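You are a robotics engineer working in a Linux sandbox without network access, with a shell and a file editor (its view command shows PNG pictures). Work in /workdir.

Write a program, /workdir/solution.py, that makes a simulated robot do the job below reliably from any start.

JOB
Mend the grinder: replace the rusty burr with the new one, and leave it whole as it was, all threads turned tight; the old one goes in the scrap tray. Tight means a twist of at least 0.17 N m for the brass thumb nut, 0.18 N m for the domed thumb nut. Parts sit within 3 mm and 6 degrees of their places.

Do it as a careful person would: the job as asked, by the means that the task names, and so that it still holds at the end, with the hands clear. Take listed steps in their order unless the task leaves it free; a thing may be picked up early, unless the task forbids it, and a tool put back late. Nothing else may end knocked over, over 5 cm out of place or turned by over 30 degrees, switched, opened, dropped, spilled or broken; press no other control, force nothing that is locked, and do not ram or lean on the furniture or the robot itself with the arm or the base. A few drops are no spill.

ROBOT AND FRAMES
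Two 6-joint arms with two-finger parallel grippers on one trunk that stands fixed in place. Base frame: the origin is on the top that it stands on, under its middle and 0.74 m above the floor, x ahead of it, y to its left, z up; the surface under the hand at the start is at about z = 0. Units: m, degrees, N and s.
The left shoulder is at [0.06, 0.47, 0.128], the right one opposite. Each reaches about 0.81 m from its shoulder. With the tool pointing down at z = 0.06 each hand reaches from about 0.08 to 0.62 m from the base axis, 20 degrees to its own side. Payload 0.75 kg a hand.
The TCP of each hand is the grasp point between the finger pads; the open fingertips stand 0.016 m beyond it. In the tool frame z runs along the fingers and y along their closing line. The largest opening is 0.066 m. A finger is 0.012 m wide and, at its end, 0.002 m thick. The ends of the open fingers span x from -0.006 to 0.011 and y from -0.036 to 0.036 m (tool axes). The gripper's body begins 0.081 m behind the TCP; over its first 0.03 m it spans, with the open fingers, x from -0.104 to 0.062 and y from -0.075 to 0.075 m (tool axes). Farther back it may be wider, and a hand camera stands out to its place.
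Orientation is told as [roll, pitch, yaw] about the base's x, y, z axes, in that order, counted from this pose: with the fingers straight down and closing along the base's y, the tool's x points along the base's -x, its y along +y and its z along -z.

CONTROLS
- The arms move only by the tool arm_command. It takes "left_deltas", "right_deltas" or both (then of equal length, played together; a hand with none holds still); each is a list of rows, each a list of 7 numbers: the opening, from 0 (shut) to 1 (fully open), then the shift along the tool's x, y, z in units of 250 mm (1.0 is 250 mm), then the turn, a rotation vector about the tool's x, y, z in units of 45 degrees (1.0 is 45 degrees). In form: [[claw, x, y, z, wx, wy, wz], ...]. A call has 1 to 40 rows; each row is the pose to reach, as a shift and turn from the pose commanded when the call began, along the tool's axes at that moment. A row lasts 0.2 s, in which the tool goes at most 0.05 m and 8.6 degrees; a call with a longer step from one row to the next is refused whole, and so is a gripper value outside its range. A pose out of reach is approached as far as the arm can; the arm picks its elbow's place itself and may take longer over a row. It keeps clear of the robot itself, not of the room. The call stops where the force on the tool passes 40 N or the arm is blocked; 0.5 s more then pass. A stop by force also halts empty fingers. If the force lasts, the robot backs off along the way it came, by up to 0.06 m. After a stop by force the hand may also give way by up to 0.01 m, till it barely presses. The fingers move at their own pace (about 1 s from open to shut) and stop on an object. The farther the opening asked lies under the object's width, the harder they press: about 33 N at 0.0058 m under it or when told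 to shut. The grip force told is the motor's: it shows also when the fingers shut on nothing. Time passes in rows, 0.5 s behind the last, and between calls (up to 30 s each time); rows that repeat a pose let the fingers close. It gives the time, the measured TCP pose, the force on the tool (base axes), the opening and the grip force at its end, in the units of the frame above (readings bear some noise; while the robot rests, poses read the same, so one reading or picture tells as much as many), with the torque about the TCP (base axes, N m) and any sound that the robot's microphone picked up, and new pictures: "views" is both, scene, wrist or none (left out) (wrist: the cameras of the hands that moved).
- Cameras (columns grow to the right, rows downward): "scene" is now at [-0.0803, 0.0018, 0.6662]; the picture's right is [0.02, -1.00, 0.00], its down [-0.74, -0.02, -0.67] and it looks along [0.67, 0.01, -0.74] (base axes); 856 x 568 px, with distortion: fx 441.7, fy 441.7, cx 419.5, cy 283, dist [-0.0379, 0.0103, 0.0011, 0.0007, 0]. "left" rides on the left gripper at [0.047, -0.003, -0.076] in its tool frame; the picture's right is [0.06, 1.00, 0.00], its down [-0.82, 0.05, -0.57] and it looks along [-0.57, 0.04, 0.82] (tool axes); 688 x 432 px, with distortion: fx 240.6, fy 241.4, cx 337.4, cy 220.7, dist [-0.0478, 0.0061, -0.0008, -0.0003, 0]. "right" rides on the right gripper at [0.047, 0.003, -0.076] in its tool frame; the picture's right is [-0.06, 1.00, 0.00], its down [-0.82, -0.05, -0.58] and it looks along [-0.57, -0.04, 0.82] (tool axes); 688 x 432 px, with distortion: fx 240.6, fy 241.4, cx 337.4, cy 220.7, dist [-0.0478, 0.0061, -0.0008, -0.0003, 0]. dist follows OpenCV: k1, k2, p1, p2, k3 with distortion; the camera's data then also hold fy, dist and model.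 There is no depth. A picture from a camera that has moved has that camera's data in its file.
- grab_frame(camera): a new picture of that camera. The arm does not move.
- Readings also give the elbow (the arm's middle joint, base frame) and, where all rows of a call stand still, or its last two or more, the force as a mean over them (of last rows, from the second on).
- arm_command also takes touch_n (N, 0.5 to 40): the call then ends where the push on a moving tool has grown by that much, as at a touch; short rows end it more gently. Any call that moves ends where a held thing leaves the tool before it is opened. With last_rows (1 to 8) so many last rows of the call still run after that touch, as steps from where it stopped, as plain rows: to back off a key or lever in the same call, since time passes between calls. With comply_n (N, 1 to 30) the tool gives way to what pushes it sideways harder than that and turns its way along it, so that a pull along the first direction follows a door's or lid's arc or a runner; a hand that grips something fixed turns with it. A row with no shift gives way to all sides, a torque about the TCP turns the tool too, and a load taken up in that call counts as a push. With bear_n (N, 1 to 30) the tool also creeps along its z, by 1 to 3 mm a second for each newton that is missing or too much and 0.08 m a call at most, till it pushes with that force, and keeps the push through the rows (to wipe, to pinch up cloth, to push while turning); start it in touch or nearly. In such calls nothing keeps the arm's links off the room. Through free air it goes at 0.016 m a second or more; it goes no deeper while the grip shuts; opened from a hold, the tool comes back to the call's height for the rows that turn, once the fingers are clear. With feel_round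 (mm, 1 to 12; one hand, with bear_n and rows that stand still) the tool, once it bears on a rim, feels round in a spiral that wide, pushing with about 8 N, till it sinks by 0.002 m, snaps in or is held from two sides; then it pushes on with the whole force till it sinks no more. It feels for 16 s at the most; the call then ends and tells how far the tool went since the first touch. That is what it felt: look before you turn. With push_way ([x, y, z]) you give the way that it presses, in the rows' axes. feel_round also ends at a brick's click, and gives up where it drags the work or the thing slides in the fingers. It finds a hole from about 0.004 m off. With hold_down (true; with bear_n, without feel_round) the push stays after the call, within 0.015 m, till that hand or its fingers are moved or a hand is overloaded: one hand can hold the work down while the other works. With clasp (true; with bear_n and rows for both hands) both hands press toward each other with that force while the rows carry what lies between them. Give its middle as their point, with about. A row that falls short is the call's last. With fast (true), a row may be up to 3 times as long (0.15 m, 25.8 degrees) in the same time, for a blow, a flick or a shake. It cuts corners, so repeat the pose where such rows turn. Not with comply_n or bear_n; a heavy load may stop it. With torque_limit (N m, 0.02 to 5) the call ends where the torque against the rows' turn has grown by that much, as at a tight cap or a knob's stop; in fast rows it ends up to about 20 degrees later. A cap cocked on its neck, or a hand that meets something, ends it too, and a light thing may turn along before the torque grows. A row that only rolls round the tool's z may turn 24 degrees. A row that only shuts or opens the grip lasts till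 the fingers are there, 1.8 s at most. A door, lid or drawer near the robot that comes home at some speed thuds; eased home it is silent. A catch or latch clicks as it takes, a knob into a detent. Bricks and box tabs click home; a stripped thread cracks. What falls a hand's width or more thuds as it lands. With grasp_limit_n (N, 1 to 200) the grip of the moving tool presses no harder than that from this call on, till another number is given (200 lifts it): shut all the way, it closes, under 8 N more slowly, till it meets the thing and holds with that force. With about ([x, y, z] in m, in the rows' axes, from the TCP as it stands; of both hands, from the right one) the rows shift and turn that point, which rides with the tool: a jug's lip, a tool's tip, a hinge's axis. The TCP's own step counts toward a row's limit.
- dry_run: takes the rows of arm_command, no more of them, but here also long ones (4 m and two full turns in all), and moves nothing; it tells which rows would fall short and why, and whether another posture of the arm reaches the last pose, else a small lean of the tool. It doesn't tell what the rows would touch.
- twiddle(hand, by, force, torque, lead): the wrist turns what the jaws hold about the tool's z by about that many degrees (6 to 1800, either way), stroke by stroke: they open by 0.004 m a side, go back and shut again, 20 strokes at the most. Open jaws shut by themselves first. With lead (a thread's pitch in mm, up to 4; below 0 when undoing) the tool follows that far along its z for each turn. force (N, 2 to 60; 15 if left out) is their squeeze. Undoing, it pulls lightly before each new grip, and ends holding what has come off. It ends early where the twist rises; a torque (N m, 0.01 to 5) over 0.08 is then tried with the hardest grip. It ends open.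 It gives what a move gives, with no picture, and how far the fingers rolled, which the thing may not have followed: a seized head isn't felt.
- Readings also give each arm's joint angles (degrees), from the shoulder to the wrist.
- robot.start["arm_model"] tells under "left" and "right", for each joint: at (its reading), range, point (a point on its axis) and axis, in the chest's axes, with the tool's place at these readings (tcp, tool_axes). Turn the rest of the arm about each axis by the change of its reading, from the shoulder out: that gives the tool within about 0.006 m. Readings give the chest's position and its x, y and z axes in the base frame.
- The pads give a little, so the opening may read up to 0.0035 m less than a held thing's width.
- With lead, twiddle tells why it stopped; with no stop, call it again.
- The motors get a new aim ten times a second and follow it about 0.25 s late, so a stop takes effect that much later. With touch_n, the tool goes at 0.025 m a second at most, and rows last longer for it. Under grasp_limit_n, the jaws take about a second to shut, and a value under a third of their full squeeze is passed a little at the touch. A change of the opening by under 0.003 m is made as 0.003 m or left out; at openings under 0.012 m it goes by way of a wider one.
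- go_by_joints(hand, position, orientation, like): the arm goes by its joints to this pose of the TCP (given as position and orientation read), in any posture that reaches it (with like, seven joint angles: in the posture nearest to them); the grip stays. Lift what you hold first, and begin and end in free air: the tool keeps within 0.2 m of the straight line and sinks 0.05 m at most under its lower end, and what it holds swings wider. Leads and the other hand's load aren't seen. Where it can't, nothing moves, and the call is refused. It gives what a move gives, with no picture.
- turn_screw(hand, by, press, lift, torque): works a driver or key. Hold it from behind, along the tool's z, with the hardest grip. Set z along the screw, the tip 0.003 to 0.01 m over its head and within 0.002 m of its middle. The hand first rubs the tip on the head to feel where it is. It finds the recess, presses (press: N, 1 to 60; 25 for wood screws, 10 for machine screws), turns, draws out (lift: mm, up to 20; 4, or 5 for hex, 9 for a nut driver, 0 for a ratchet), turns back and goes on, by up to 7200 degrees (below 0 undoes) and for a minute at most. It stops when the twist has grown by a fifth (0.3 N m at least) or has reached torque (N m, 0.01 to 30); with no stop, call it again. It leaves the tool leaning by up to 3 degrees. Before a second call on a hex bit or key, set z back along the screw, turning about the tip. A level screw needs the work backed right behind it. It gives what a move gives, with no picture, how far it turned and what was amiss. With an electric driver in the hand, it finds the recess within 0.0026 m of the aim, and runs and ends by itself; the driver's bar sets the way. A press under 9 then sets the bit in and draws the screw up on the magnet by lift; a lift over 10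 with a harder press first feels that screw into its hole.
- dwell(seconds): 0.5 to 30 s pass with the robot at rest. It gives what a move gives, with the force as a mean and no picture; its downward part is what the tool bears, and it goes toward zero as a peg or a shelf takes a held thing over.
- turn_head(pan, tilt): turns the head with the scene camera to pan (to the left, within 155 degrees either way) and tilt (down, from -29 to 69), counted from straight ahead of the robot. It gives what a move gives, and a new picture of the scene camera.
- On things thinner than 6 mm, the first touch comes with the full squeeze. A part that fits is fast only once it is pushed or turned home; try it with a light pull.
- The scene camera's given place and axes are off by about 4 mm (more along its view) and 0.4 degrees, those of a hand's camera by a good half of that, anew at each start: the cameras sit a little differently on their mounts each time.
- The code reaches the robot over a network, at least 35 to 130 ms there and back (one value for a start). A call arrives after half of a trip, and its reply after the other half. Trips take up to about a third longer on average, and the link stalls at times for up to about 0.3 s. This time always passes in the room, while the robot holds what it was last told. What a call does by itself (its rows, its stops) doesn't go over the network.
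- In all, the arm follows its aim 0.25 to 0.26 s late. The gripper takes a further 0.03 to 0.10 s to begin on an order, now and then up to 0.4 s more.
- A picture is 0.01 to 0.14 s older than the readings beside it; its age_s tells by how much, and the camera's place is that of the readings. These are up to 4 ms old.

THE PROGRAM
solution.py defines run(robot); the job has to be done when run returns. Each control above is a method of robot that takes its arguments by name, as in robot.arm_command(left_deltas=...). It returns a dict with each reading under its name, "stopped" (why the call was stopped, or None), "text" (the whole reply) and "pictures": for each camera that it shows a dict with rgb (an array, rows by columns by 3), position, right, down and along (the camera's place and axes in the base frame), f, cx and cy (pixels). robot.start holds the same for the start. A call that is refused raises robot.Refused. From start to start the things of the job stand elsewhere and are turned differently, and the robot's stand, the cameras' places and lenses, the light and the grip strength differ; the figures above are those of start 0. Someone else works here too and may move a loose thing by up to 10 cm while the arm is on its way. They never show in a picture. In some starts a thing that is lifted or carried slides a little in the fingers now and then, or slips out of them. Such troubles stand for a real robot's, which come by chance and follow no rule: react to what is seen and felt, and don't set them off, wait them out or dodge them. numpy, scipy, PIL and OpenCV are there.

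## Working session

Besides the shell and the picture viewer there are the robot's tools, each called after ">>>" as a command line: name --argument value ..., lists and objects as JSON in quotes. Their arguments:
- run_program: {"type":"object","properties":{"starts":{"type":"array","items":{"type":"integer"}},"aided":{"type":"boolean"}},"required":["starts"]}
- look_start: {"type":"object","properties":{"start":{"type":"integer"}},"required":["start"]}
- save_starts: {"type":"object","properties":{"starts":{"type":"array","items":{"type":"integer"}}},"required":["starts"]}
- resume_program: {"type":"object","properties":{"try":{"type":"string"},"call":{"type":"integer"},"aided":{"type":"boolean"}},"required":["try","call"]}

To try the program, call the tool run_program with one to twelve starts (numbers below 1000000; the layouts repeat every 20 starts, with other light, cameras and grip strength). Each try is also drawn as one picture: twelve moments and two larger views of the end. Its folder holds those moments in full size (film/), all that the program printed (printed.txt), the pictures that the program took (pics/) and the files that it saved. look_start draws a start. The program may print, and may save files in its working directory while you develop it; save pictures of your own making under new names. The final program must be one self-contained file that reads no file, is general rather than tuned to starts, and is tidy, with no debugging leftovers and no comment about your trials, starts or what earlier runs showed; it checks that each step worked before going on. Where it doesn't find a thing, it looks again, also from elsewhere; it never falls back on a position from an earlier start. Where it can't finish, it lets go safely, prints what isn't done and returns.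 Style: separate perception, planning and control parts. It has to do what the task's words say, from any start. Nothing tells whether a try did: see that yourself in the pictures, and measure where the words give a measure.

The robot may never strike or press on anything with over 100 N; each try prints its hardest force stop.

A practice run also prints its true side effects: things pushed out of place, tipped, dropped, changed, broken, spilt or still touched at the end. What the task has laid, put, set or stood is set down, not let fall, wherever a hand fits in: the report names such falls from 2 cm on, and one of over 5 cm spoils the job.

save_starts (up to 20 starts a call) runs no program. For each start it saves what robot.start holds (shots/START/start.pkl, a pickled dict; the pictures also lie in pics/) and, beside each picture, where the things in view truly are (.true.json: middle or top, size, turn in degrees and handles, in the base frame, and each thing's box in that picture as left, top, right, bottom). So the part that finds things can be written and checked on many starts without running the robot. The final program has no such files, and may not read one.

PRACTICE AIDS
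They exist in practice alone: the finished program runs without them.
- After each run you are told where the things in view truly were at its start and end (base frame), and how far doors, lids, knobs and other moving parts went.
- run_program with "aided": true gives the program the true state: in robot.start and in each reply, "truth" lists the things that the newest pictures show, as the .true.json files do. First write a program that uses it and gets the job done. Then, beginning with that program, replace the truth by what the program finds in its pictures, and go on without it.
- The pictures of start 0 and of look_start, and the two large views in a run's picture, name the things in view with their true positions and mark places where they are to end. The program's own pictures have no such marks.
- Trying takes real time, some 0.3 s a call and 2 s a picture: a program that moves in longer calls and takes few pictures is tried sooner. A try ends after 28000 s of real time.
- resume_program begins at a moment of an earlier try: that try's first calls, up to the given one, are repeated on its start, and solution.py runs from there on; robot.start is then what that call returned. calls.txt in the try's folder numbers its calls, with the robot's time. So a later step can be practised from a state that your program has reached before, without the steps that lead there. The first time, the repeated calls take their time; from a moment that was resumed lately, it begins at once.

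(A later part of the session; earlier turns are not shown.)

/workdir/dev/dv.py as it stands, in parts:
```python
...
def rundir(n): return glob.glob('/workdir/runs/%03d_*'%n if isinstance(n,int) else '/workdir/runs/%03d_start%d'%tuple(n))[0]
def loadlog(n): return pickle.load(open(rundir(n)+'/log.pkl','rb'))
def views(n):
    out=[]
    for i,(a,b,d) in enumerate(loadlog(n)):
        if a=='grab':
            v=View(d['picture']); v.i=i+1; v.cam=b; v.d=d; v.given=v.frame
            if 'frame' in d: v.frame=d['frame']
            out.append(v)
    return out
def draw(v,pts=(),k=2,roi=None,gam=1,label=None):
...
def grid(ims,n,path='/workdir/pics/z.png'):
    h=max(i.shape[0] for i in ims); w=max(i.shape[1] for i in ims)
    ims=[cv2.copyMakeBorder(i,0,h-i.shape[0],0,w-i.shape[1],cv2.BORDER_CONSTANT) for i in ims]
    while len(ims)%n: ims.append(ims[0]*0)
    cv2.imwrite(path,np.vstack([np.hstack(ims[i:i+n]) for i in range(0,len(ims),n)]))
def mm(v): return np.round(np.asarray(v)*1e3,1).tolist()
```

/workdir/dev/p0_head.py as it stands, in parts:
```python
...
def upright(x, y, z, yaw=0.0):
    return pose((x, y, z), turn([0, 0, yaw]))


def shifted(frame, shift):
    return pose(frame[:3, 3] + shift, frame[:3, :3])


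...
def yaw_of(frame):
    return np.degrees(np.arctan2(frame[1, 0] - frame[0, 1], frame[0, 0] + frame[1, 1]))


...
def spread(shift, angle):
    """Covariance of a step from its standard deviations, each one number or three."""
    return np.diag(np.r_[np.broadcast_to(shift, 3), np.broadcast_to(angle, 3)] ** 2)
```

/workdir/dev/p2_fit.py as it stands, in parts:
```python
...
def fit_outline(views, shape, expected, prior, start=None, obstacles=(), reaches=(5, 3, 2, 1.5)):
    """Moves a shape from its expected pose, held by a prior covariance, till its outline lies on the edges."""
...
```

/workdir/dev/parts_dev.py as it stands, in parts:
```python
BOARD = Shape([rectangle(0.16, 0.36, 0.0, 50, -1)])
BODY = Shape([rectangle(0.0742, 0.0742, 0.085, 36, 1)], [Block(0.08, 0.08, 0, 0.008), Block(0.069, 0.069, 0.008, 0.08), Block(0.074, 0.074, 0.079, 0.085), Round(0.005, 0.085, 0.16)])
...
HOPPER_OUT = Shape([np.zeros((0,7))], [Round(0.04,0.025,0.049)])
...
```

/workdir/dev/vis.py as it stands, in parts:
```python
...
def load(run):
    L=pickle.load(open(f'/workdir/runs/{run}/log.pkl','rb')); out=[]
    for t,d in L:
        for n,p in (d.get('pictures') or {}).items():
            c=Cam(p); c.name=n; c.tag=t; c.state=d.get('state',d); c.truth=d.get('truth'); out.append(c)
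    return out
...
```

```bash
cd /workdir; cat dev/devlog.py dev/dv.py dev/e5.py dev/mk.sh; nproc; free -g
```

```text
import pickle, os
LOG=[]
_call=Rig.call; _grab=Rig.grab
def _lcall(self,name,**k):
    r=_call(self,name,**k); LOG.append((name,{a:b for a,b in k.items() if 'deltas' not in a},{a:b for a,b in r.items() if a not in('pictures',)})); return r
def _lgrab(self,camera):
    r=self.robot.grab_frame(camera=camera); p=r['pictures'][camera]
    LOG.append(('grab',camera,dict(picture=p,truth=r.get('truth'),reading={a:b for a,b in self.reading.items() if a not in('pictures','truth')}))); return p
Rig.call=_lcall; Rig.grab=_lgrab
def note(**k): LOG[-1][2].update(k)
def dump(**k): pickle.dump(LOG,open('log.pkl','wb')); pickle.dump(k,open('state.pkl','wb'))
def mm(v): return np.round(np.asarray(v)*1e3,1).tolist()
def show(a,tag=''):
    r=a.rig.reading; T=a.pose
    print(len(LOG),tag,'t',r['t'],mm(T[:3,3]),turn_of(T[:3,:3]@TOOL_DOWN).round(1).tolist(),'F',a.read('wrist_force'),'T',a.read('ft_torque'),'w',a.width,a.read('grip_force'),r.get('stopped'))
def extra(r): print('   >>',' | '.join(l for l in r['text'].split('\n') if not l.startswith(('left_','right_','chest','head pan','t:'))))
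def calibrate(arm,view):
    view.frame=arm.mount; view.covered[:]=False
    m=search_outline([view],finger_shape(arm.width),np.eye(4),spread(0.0025,0.2),tries=8)
    arm.mount=inverse(m.frame)@arm.mount; print('mount',arm.side,mm(m.frame[:3,3]),m.share)
def locate(arm,members,obstacles=(),search=False):
    v=arm.picture(); T=arm.pose; G=Group([(s,inverse(T)@f) for s,f in members])
    m=search_outline([v],G,T,arm.pose_doubt(),obstacles,tries=20 if search else 1,reach=10 if search else 7)
    seen=T@inverse(m.frame)@T; d=difference(seen,T)
    print('  loc',mm(d[:3]),d[3:].round(2).tolist(),round(m.share,2),m.count,'sd',mm(np.sqrt(np.diag(m.covariance))[:3]))
    if m.share>.4: arm.correct(seen,m.covariance)
    v.frame=arm.pose@arm.mount; note(frame=v.frame,tool=arm.pose,mount=arm.mount); return v
def tru(rig,*names):
    for t in LOG[-1][2].get('truth') or []:
        if t['name'] in names: print('    true',t['name'],t['centre'],t['yaw'],t['tilt'],t['foot_top_z'])

def roll(a,seq,**k):
    """seq of (width,dz,roll) key rows in tool axes"""
    rows=[]; prev=0
    for w,dz,r in seq:
        n=max(1,int(np.ceil(abs(r-prev)/23.5)))
        for i in range(1,n+1): rows.append([w/.066,0,0,-dz/.25,0,0,float(prev+(r-prev)*i/n)/45])
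        prev=r
    a.opening=seq[-1][0]/.066
    return a.rig.call('arm_command',**{a.side+'_deltas':rows},**k)
def keep(a,T):
    m=difference(T,a.pose)
    if np.hypot(*m[:2])>.0012 or abs(m[2])>.002 or np.linalg.norm(m[3:])>1.5: a.settle(T,tries=6)
def undo(a,xy,z,y0,sw,wopen,nfirst,name,pitch=.001):
    turned=0
    while turned<4500:
        keep(a,pose([*xy,z+turned/360*pitch],tool_axes(y0)))
        if turned<nfirst:
            n=40//(4+2*int(np.ceil(sw/23.5))); seq=[]
            for i in range(n): seq+=[(0,0,0),(0,0,-sw),(0,0,-sw),(wopen,0,-sw),(wopen,0,0),(wopen,0,0)]
            roll(a,seq); turned+=n*sw; show(a,'st%d'%turned)
        else:
            roll(a,[(0,0,0),(0,0,-sw),(0,0,-sw)]); turned+=sw; z0=a.pose[2,3]
            a.step([0,0,.006,0,0,0]); up=a.pose[2,3]-z0; show(a,'pull%d %.1f'%(turned,up*1e3))
            if up>.0025:
                a.step([0,0,.005,0,0,0]); show(a,'pull2'); a.rig.grab(a.side); tru(a.rig,name)
                if a.pose[2,3]-z0>.0065: return
                a.step([0,0,-.005,0,0,0])
            roll(a,[(0,-.006,0),(wopen,-.006,0),(wopen,-.006,sw)])
def put(a,xy,z,yaw,wopen,zc=.24):
    T=a.pose; a.go(shifted(T,[0,0,max(0,zc-T[2,3])])); a.go(pose([*xy,zc],tool_axes(yaw))); a.go(pose([*xy,z+.015],tool_axes(yaw))); show(a,'above')
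    r=a.step([0,0,-.03,0,0,0],pace=.003,touch_n=5); show(a,'touch'); a.set_opening(wopen); a.step([0,0,.03,0,0,0]); a.rig.grab(a.side)
import sys,pickle,glob,os
_src=''.join(open('/workdir/dev/'+f).read() for f in open('/workdir/dev/mk.sh').read().split('cat ')[1].split(' devlog')[0].split())
exec(_src)
np.set_printoptions(suppress=True,linewidth=200,precision=4)
def rundir(n): return glob.glob('/workdir/runs/%03d_*'%n if isinstance(n,int) else '/workdir/runs/%03d_start%d'%tuple(n))[0]
def loadlog(n): return pickle.load(open(rundir(n)+'/log.pkl','rb'))
def views(n):
    out=[]
    for i,(a,b,d) in enumerate(loadlog(n)):
        if a=='grab':
            v=View(d['picture']); v.i=i+1; v.cam=b; v.d=d; v.given=v.frame
            if 'frame' in d: v.frame=d['frame']
            out.append(v)
    return out
def draw(v,pts=(),k=2,roi=None,gam=1,label=None):
    im=v.rgb[...,::-1]
    if gam!=1: im=(255*(im/255.)**gam).astype(np.uint8)
    im=cv2.resize(im,None,fx=k,fy=k,interpolation=cv2.INTER_CUBIC)
    for P,col in zip(pts,[(0,255,0),(255,0,255),(255,255,0),(0,0,255)]*9):
        for u,w in (v.project(np.asarray(P)[:,:3]) if np.shape(P)[-1]>=3 else P):
            if 0<=u<2000 and 0<=w<2000: cv2.circle(im,(int(round((u+.5)*k-.5)),int(round((w+.5)*k-.5))),1,col,-1)
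    if roi: im=im[int(roi[1]*k):int(roi[3]*k),int(roi[0]*k):int(roi[2]*k)].copy()
    cv2.putText(im,str(label if label is not None else getattr(v,'i','')),(3,15),0,.5,(0,255,255),1)
    return im
def grid(ims,n,path='/workdir/pics/z.png'):
    h=max(i.shape[0] for i in ims); w=max(i.shape[1] for i in ims)
    ims=[cv2.copyMakeBorder(i,0,h-i.shape[0],0,w-i.shape[1],cv2.BORDER_CONSTANT) for i in ims]
    while len(ims)%n: ims.append(ims[0]*0)
    cv2.imwrite(path,np.vstack([np.hstack(ims[i:i+n]) for i in range(0,len(ims),n)]))
def mm(v): return np.round(np.asarray(v)*1e3,1).tolist()
def run(robot):
    rig=Rig(robot); L,R=rig.arms['left'],rig.arms['right']
    try:
        for a in(L,R): calibrate(a,View(robot.start['pictures'][a.side]))
        G=upright(.295,.06,.012)
        base=[(BOARD,shifted(G,[.06,0,0])),(BODY,G)]; hop=[(HOPPER,shifted(G,[0,0,.085]))]; nuts=[(BRASS,shifted(G,[.057,-.057,.089])),(BRASS,shifted(G,[-.057,.057,.089]))]
        crank=(CRANK,shifted(G,[0,0,.139])); dome=(DOME,shifted(G,[0,0,.151]))
        R.go(pose([.3,-.4,.3],tool_axes(0)))
        L.go(pose([.295,.06,.25],tool_axes(-140))); locate(L,base+hop+nuts+[crank,dome],search=True)
        L.set_opening(.038)
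        T=pose([.295,.06,.21],tool_axes(-140)); L.go(T)
        T=pose([.295,.06,.182],tool_axes(-140)); L.settle(T); locate(L,base+hop+nuts+[crank,dome])
        undo(L,(.295,.06),.1815,-140,160,.038,2200,'domed thumb nut')
        L.go(pose([.295,.06,.22],tool_axes(20))); locate(L,base+hop+nuts+[crank]); tru(rig,'domed thumb nut','crank')
        put(L,(.23,.26),.03,0,.04); tru(rig,'domed thumb nut')
        L.go(pose([.23,.26,.24],tool_axes(0)))
        for yaw in (0,-90):
            L.go(pose([.295,.06,.22],tool_axes(yaw))); locate(L,base+hop+nuts+[crank]); tru(rig,'crank')
        L.set_opening(.034); T=pose([.295,.06,.17],tool_axes(-90)); L.go(shifted(T,[0,0,.02])); L.settle(T); locate(L,base+hop+nuts+[crank]); L.settle(T)
        L.set_opening(0); show(L,'crank'); locate(L,base+hop+nuts+[crank]); tru(rig,'crank')
        L.step([0,0,.035,0,0,0],pace=.005); show(L,'lifted'); locate(L,base+hop+nuts); tru(rig,'crank')
        put(L,(.30,.39),.03,-90,.04); tru(rig,'crank'); L.step([0,0,.05,0,0,0]); rig.grab('left')
        L.go(pose([.3,.3,.24],tool_axes(-45)))
        for yaw in (0,-90):
            L.go(pose([.295,.06,.21],tool_axes(yaw))); locate(L,base+hop+nuts)
        for xy,park,yc in (((.238,.117),(.23,.31),-45),((.352,.003),(.23,.36),-45)):
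            L.go(pose([*xy,.19],tool_axes(yc))); L.set_opening(.034); locate(L,base+hop+nuts)
            T=pose([*xy,.1205],tool_axes(yc-35)); L.go(shifted(T,[0,0,.025])); locate(L,base+hop+nuts); L.settle(T); locate(L,base+hop+nuts)
            undo(L,xy,.1205,yc-35,70,.034,1400,'brass thumb nut')
            L.step([0,0,.03,0,0,0]); locate(L,base+hop); tru(rig,'brass thumb nut')
            put(L,park,.03,0,.04,zc=.2); tru(rig,'brass thumb nut'); L.go(pose([*park,.2],tool_axes(-45))); nuts=nuts[:-1]
        L.go(pose([.295,.06,.21],tool_axes(-90))); locate(L,base+hop)
    finally: dump(off=L.offsets,mount=L.mount,mountR=R.mount,start=robot.start)
cd /workdir/dev; cat p0_head.py p1_shapes.py parts_dev.py p2_fit.py p4_arm.py devlog.py "$@" > ../solution.py
2
               total        used        free      shared  buff/cache   available
Mem:               3           0           3           0           0           3
Swap:              0           0           0
```

```bash
cd /workdir/dev; python -c "
from dv import *
V=views(7)
for v in V:
    r=v.d['reading']; print(v.i,v.cam,r['left_position'],r['left_orientation'],r['left_grip_width'], 'frame' in v.d)
"; cat ../shots/0/pics/*scene*.true.json | head -c 5000
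```

```text
3 left [0.294, 0.0628, 0.2511] [-0.2, 0.3, -139.5] 0.066 True
16 left [0.2956, 0.0605, 0.1789] [-0.7, 0.6, -141.4] 0.0381 True
36 left [0.2954, 0.0626, 0.1923] [0.6, -0.1, 18.9] 0.027 False
38 left [0.2968, 0.0604, 0.2218] [0.1, -0.3, 18.9] 0.027 True
45 left [0.2294, 0.2657, 0.0853] [0.9, 0.0, -1.5] 0.04 False
48 left [0.2902, 0.0617, 0.2221] [0.8, -0.1, -1.5] 0.04 True
50 left [0.2952, 0.059, 0.217] [-0.4, 0.9, -91.0] 0.04 True
64 left [0.2962, 0.0617, 0.1689] [0.0, 0.7, -91.2] 0.0341 True
66 left [0.2965, 0.0615, 0.1694] [-0.1, 1.1, -91.2] 0.0177 True
68 left [0.296, 0.0613, 0.2038] [-0.1, 1.1, -91.3] 0.0177 True
75 left [0.2941, 0.3968, 0.0549] [-1.0, 0.4, -91.5] 0.0397 False
77 left [0.2934, 0.3966, 0.1031] [-1.0, 0.4, -91.5] 0.0397 False
80 left [0.2914, 0.0625, 0.2062] [1.0, 0.4, -1.3] 0.0397 True
82 left [0.2954, 0.0602, 0.209] [-0.2, 0.8, -91.0] 0.0397 True
85 left [0.2444, 0.1186, 0.1846] [1.0, 1.5, -46.3] 0.0335 True
87 left [0.2392, 0.1187, 0.1463] [0.1, 0.1, -80.9] 0.0335 True
92 left [0.239, 0.1187, 0.1178] [0.0, 1.3, -81.2] 0.0335 True
184 left [0.2384, 0.122, 0.1313] [1.3, 0.8, -11.0] 0.0248 False
186 left [0.2382, 0.1201, 0.1606] [1.2, 0.7, -11.0] 0.0248 True
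193 left [0.2247, 0.3208, 0.0565] [1.6, 0.9, -1.0] 0.0397 False
197 left [0.344, 0.0057, 0.1923] [0.7, 0.1, -46.8] 0.0338 True
199 left [0.3524, 0.0046, 0.1283] [-0.4, 2.3, -81.1] 0.0338 True
201 left [0.3539, 0.0044, 0.1186] [0.0, 0.7, -81.2] 0.0338 True
298 left [0.3543, 0.0059, 0.1403] [0.6, 0.1, -11.9] 0.0248 False
300 left [0.3535, 0.0057, 0.177] [0.0, -0.4, -11.9] 0.0248 True
307 left [0.2237, 0.3668, 0.0565] [0.7, 1.1, -1.2] 0.0397 False
310 left [0.2883, 0.0619, 0.2152] [-0.1, 0.5, -91.2] 0.0397 True
{"time_s": 0.0, "things": [{"name": "grounds drawer", "centre": [0.272, 0.11, 0.045], "size": [0.088, 0.131, 0.04], "yaw": -90.0, "tilt": 0, "foot_top_z": [0.025, 0.065], "box": [321, 401, 383, 424]}, {"name": "burr", "centre": [0.287, 0.322, 0.03], "size": [0.041, 0.041, 0.035], "yaw": -175.0, "tilt": 0, "foot_top_z": [0.012, 0.047], "box": [219, 362, 246, 391]}, {"name": "iron hopper", "centre": [0.295, 0.11, 0.124], "size": [0.138, 0.138, 0.054], "yaw": -90.0, "tilt": 0, "foot_top_z": [0.097, 0.151], "box": [299, 307, 402, 394]}, {"name": "crank", "centre": [0.295, 0.067, 0.169], "size": [0.105, 0.025, 0.036], "yaw": -90.0, "tilt": 0, "foot_top_z": [0.151, 0.187], "box": [342, 310, 419, 336]}, {"name": "brass thumb nut", "centre": [0.238, 0.167, 0.109], "size": [0.024, 0.024, 0.016], "yaw": -90.0, "tilt": 0, "foot_top_z": [0.101, 0.117], "box": [299, 368, 318, 389]}, {"name": "brass thumb nut", "centre": [0.352, 0.053, 0.109], "size": [0.024, 0.024, 0.016], "yaw": -90.0, "tilt": 0, "foot_top_z": [0.101, 0.117], "box": [386, 308, 403, 325]}, {"name": "domed thumb nut", "centre": [0.295, 0.11, 0.173], "size": [0.028, 0.028, 0.02], "yaw": -90.0, "tilt": 0, "foot_top_z": [0.163, 0.183], "box": [339, 311, 360, 331]}, {"name": "rusty burr", "centre": [0.295, 0.11, 0.115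], "size": [0.041, 0.041, 0.035], "yaw": -90.0, "tilt": 0, "foot_top_z": [0.097, 0.132], "box": [341, 339, 369, 358]}, {"name": "scrap", "top": [0.28, -0.315, 0.004], "size": [0.084, 0.104], "yaw": -90.0}, {"name": "coffee grinder", "centre": [0.295, 0.11, 0.092], "size": [0.16, 0.16, 0.16], "yaw": -90.0, "tilt": 0, "foot_top_z": [0.012, 0.172], "box": [296, 312, 411, 426]}, {"name": "grinder parts board", "centre": [0.355, 0.11, 0.006], "size": [0.72, 0.32, 0.012], "yaw": -90.0, "tilt": 0, "foot_top_z": [0.0, 0.012], "box": [122, 278, 592, 448]}, {"name": "scrap tray", "centre": [0.28, -0.315, 0.011], "size": [0.09, 0.11, 0.022], "yaw": -90.0, "tilt": 0, "foot_top_z": [0.0, 0.022], "box": [586, 363, 659, 431]}, {"name": "grinder leaflet", "centre": [0.648, 0.134, 0.133], "size": [0.42, 0.193, 0.265], "yaw": -87.0, "tilt": 0, "foot_top_z": [0.0, 0.265], "box": [251, 115, 473, 272]}]}
```

View /workdir/start0/pics/000_scene.png

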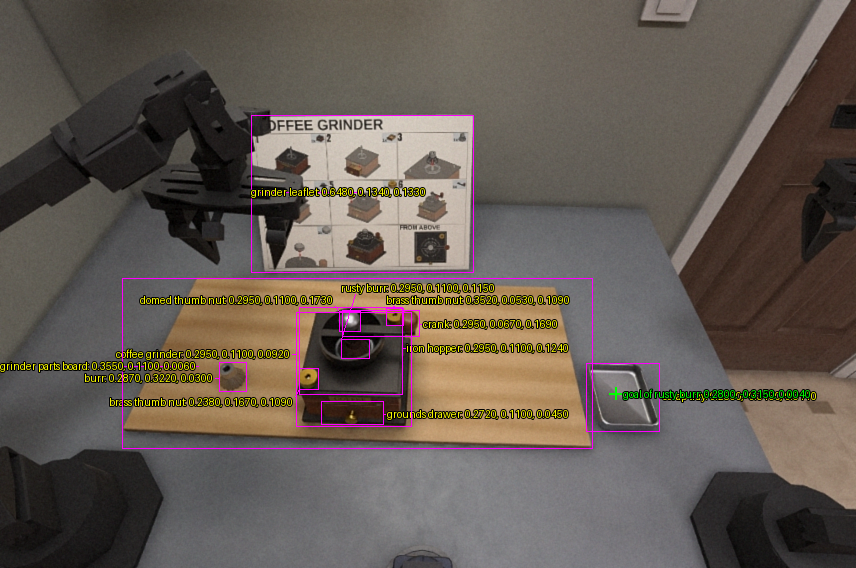

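```bash
cd /workdir/dev; python -c "
from dv import *
V={v.i:v for v in views(7)}
grid([draw(V[i],k=2,roi=(170,80,510,400),gam=.6) for i in (16,36,38,48,50,64)],3,'/workdir/pics/a.png')
grid([draw(V[i],k=2,roi=(170,80,510,400),gam=.6) for i in (66,68,75,77,80,82)],3,'/workdir/pics/b.png')
grid([draw(V[i],k=2,roi=(170,80,510,400),gam=.6) for i in (92,184,186,193,300,310)],3,'/workdir/pics/c.png')
"
```

```text
(no output)
```

View /workdir/pics/a.png

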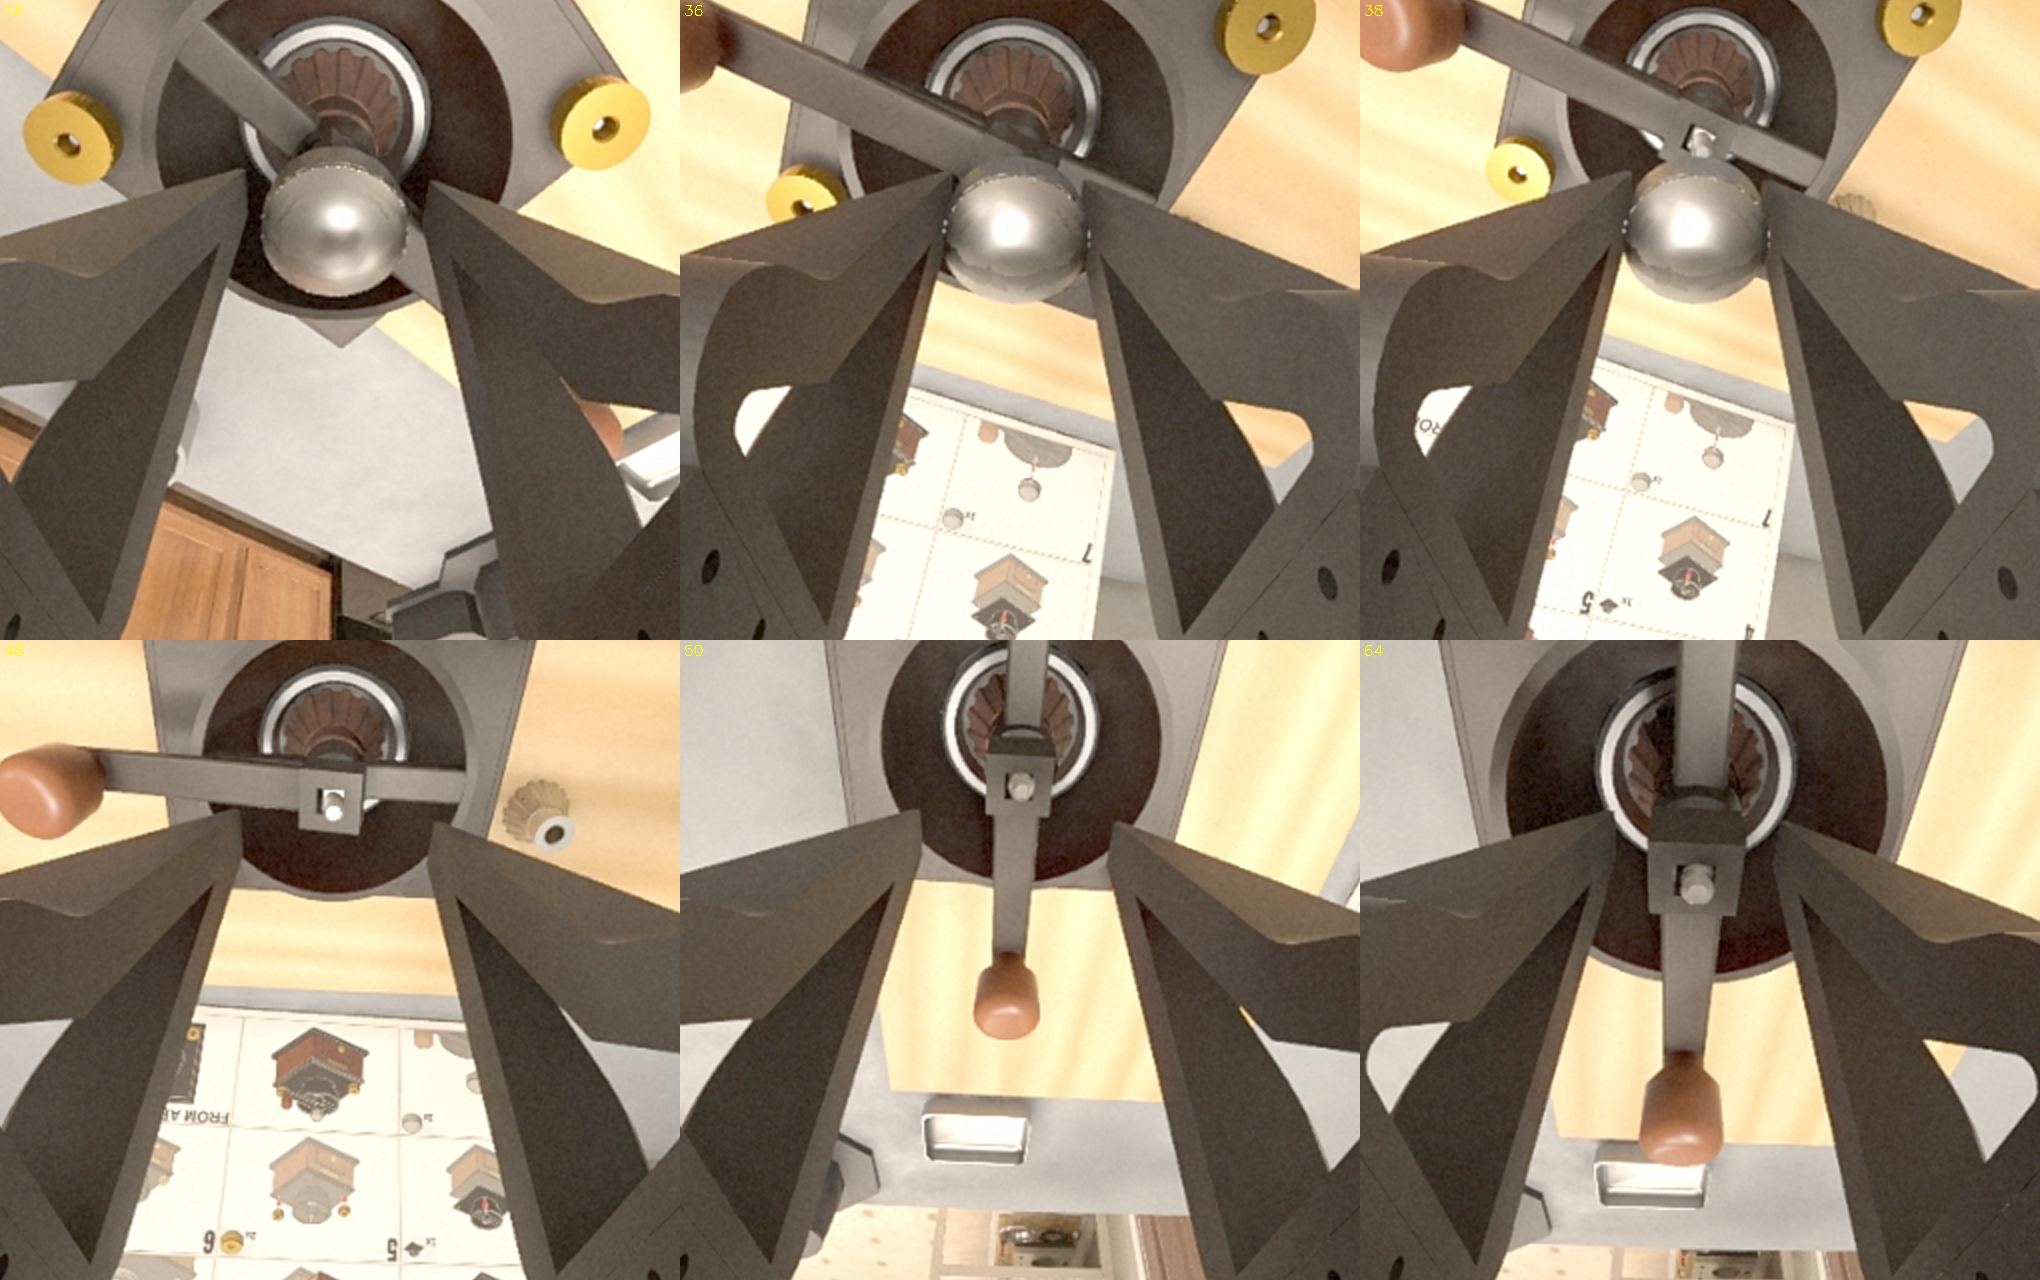

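View /workdir/pics/b.png

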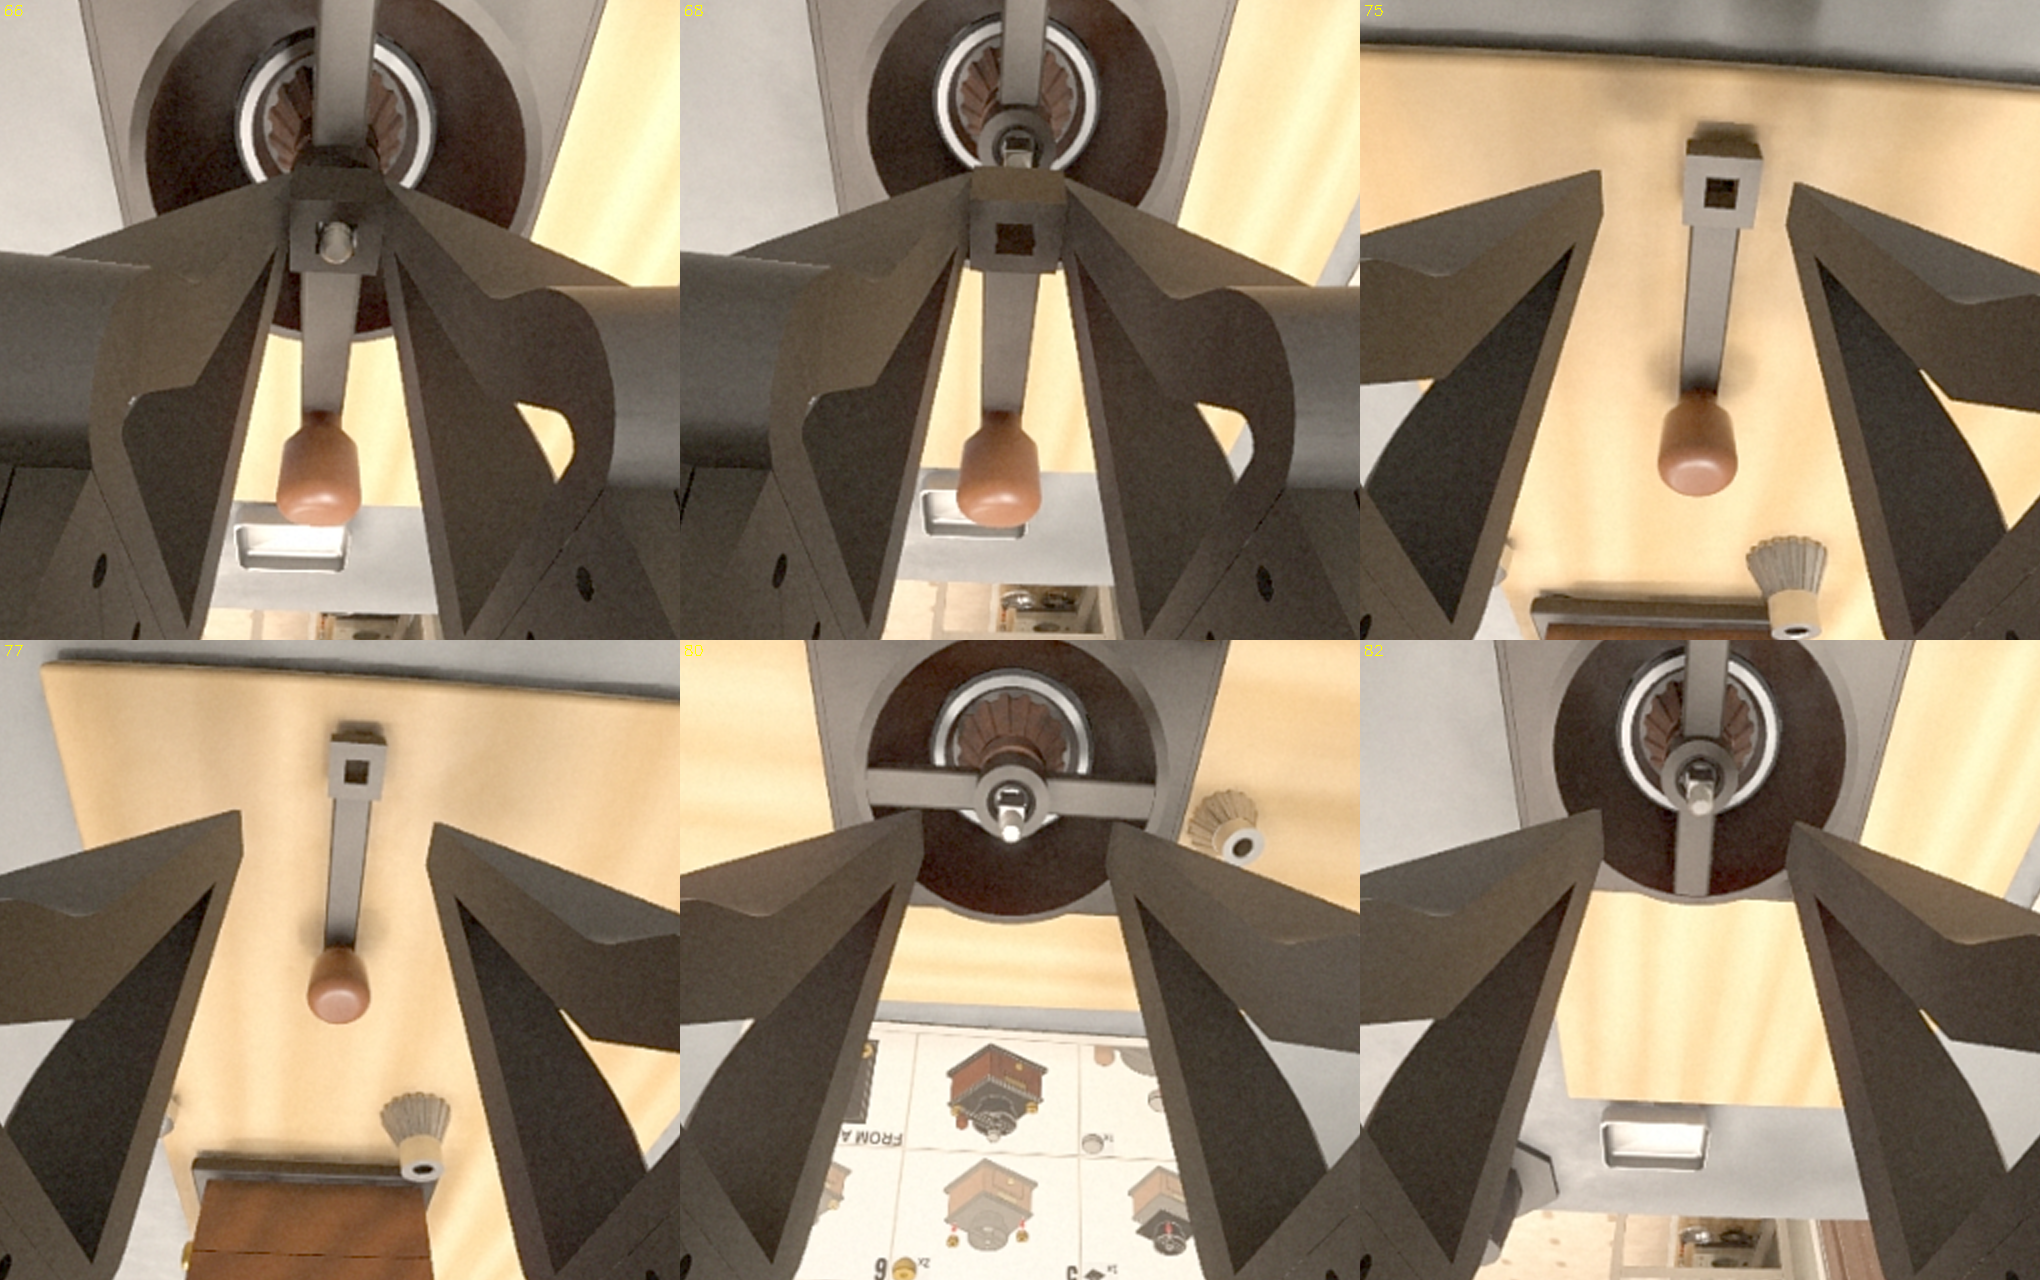

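View /workdir/pics/c.png

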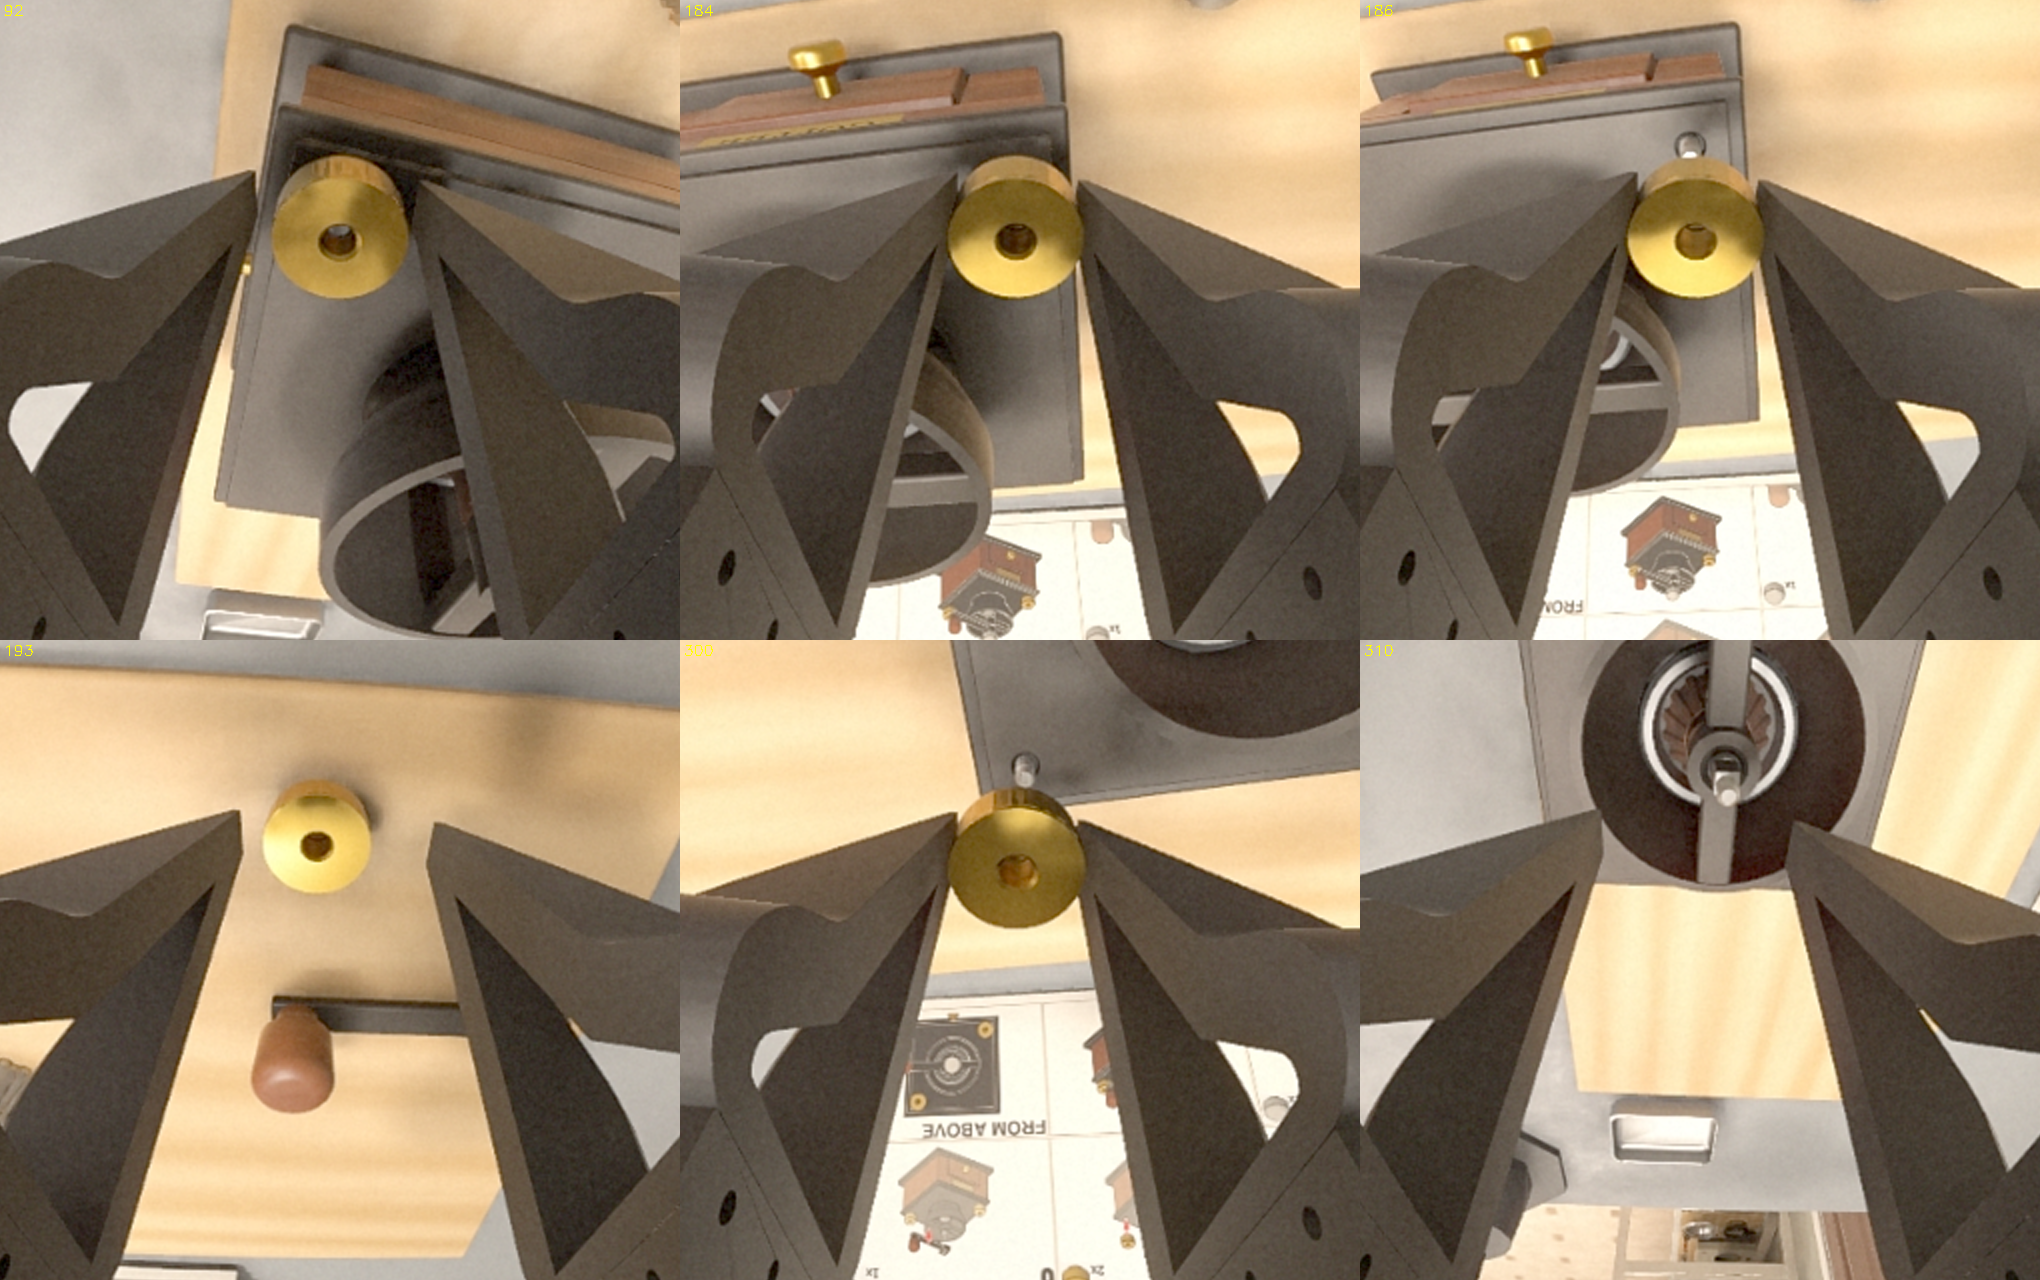

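```bash
cd /workdir/dev; tail -n 12 ../runs/007_start4/printed.txt; tail -n 3 ../runs/007_start4/calls.txt | cut -c1-200; python -c "
from dv import *
L=loadlog(7)
for t in L[-1][2]['truth']: print(t['name'],t.get('centre'),t.get('yaw'),t.get('tilt'))
s=pickle.load(open(rundir(7)+'/state.pkl','rb')); print(s['off'],s['mount'],s['start'].keys())
for t in s['start']['truth']: print(t['name'],t.get('centre'),t.get('yaw'),t.get('tilt'))
"
```

```text
296 pull2380 4.8 t 474.9 [352.6, 5.0, 135.1] [0.1, 0.0, -10.6] F [-1.4, 3.1, -3.5] T [-0.09, -0.09, -0.02] w 0.0248 33.3 None
297 pull2 t 475.7 [352.8, 4.4, 142.6] [-0.1, -0.3, -10.6] F [-3.1, 5.2, -2.9] T [-0.11, -0.09, 0.0] w 0.0248 32.7 None
    true brass thumb nut [0.229, 0.315, 0.02] -61.0 0 [0.012, 0.028]
    true brass thumb nut [0.351, 0.005, 0.131] -25.0 0 [0.123, 0.139]
  loc [-1.0, -2.0, -0.9] [0.04, -0.29, -0.06] 0.68 92 sd [0.2, 0.2, 0.2]
    true brass thumb nut [0.229, 0.315, 0.02] -61.0 0 [0.012, 0.028]
    true brass thumb nut [0.35, 0.005, 0.167] -25.0 1 [0.159, 0.176]
303 above t 482.6 [226.7, 364.0, 49.3] [-0.1, -0.2, -0.0] F [1.0, -0.4, 1.6] T [0.05, 0.09, -0.03] w 0.0245 33.2 None
304 touch t 484.8 [226.2, 363.3, 30.3] [-0.2, -0.3, -0.0] F [1.5, -0.1, 2.5] T [0.04, -0.1, -0.07] w 0.0245 32.4 stopped in row 8 (left hand): the force on the tool changed by as much as was asked; the commanded pose now lies on the row's line, as far along as the tool got
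    true brass thumb nut [0.229, 0.315, 0.02] -61.0 0 [0.012, 0.028]
    true brass thumb nut [0.225, 0.363, 0.02] -14.0 0 [0.012, 0.028]
  loc [0.3, -1.6, 1.4] [0.1, 0.09, -0.25] 0.85 165 sd [0.2, 0.1, 0.2]
308 488.4 s arm_command
309 491.1 s arm_command
310 491.2 s grab_frame
grounds drawer [0.272, 0.062, 0.045] -89.0 0
burr [0.352, 0.191, 0.03] -55.0 0
iron hopper [0.296, 0.063, 0.124] -89.0 0
crank [0.299, 0.351, 0.03] -91.0 0
brass thumb nut [0.229, 0.315, 0.02] -61.0 0
brass thumb nut [0.225, 0.363, 0.02] -14.0 0
domed thumb nut [0.199, 0.192, 0.022] -159.0 0
rusty burr [0.295, 0.063, 0.115] -89.0 0
scrap None -90.0 None
coffee grinder [0.296, 0.062, 0.092] -89.0 0
grinder parts board [0.355, 0.06, 0.006] -90.0 0
scrap tray [0.28, -0.365, 0.011] -90.0 0
grinder leaflet [0.644, 0.061, 0.133] -92.0 0
[ 0.4865  0.0717 -0.5217 -0.0196 -0.2995  1.4634] [[ 0.0619 -0.8171 -0.5731  0.0469]
 [ 0.9981  0.0501  0.0363 -0.003 ]
 [-0.001  -0.5743  0.8187 -0.0777]
 [ 0.      0.      0.      1.    ]] dict_keys(['stopped', 'text', 't', 'left_position', 'left_orientation', 'left_wrist_force', 'left_ft_torque', 'left_grip_width', 'left_grip_force', 'left_joint angles', 'left_elbow', 'right_position', 'right_orientation', 'right_wrist_force', 'right_ft_torque', 'right_grip_width', 'right_grip_force', 'right_joint angles', 'right_elbow', 'chest position', 'chest axes', 'head pan, tilt', 'truth', 'pictures', 'arm_model'])
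grounds drawer [0.271, 0.06, 0.045] -90.0 0
burr [0.352, 0.191, 0.03] -55.0 0
iron hopper [0.295, 0.06, 0.124] -90.0 0
crank [0.295, 0.017, 0.169] -90.0 0
brass thumb nut [0.238, 0.117, 0.109] -90.0 0
brass thumb nut [0.352, 0.003, 0.109] -90.0 0
domed thumb nut [0.295, 0.06, 0.173] -90.0 0
rusty burr [0.295, 0.06, 0.115] -90.0 0
scrap None -90.0 None
coffee grinder [0.295, 0.06, 0.092] -90.0 0
grinder parts board [0.355, 0.06, 0.006] -90.0 0
scrap tray [0.28, -0.365, 0.011] -90.0 0
grinder leaflet [0.644, 0.061, 0.133] -92.0 0
```

```bash
cd /workdir/dev; ls ../runs/005_start4 ../runs/004_start4; python -c "
from dv import *
for n in (3,4,5):
    try:
        L=loadlog(n)
    except Exception as e: print(n,e); continue
    last=None
    for i,l in enumerate(L):
        d=l[-1]
        if isinstance(d,dict) and d.get('truth'):
            s=[(t['name'],t.get('centre'),t.get('yaw')) for t in d['truth'] if t['name'] in('coffee grinder','grinder parts board')]
            if s!=last: print(n,i,s)
            last=s
"; python -c "
from dv import *
V={v.i:v for v in views(7)}
for i in (3,48,82,85,197,300,310):
  v=V[i]
  G=upright(.295,.06,.012)
  a=fit_outline([v],BOARD,shifted(G,[.06,0,0]),spread([.01,.01,.0001],[.01,.01,2]),obstacles=[(BODY,G)],reaches=(7,5,3,2,1.5))
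  b=fit_outline([v],BODY,G,spread([.01,.01,.0001],[.01,.01,2]),obstacles=[(HOPPER_OUT,shifted(G,[0,0,.085]))],reaches=(7,5,3,2,1.5))
  print(i,mm(a.frame[:2,3]-[.06,0]),round(yaw_of(a.frame),2),round(a.share,2),a.count,'|',mm(b.frame[:2,3]),round(yaw_of(b.frame),2),round(b.share,2),b.count)
"
```

```text
../runs/004_start4:
calls.txt
film
film.png
log.pkl
pics
printed.txt
solution.py
state.pkl

../runs/005_start4:
calls.txt
film
film.png
log.pkl
pics
printed.txt
solution.py
state.pkl
4 0 [('coffee grinder', [0.295, 0.06, 0.092], -90.0), ('grinder parts board', [0.355, 0.06, 0.006], -90.0)]
5 0 [('coffee grinder', [0.295, 0.06, 0.092], -90.0), ('grinder parts board', [0.355, 0.06, 0.006], -90.0)]
5 85 [('coffee grinder', [0.297, 0.055, 0.092], -89.0), ('grinder parts board', [0.357, 0.055, 0.006], -90.0)]
5 89 [('coffee grinder', [0.281, 0.067, 0.092], -90.0), ('grinder parts board', [0.342, 0.067, 0.006], -90.0)]
3 [295.4, 59.7] -0.07 0.71 68 | [295.0, 60.0] 0.03 0.9 113
48 [294.9, 60.0] -0.03 0.61 94 | [295.0, 60.0] 0.04 0.72 103
82 [295.0, 60.0] 0.05 0.66 65 | [295.0, 60.1] -0.09 0.69 83
85 [295.4, 59.7] 0.0 0.45 60 | [295.1, 60.1] 0.07 0.36 37
197 [295.0, 58.3] -0.02 0.54 59 | [295.0, 60.0] 0.0 0.88 63
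300 [294.9, 59.7] -0.03 0.52 47 | [295.4, 59.9] 1.19 0.73 51
310 [295.3, 59.7] -0.09 0.66 65 | [295.3, 59.8] 0.76 0.73 86
```

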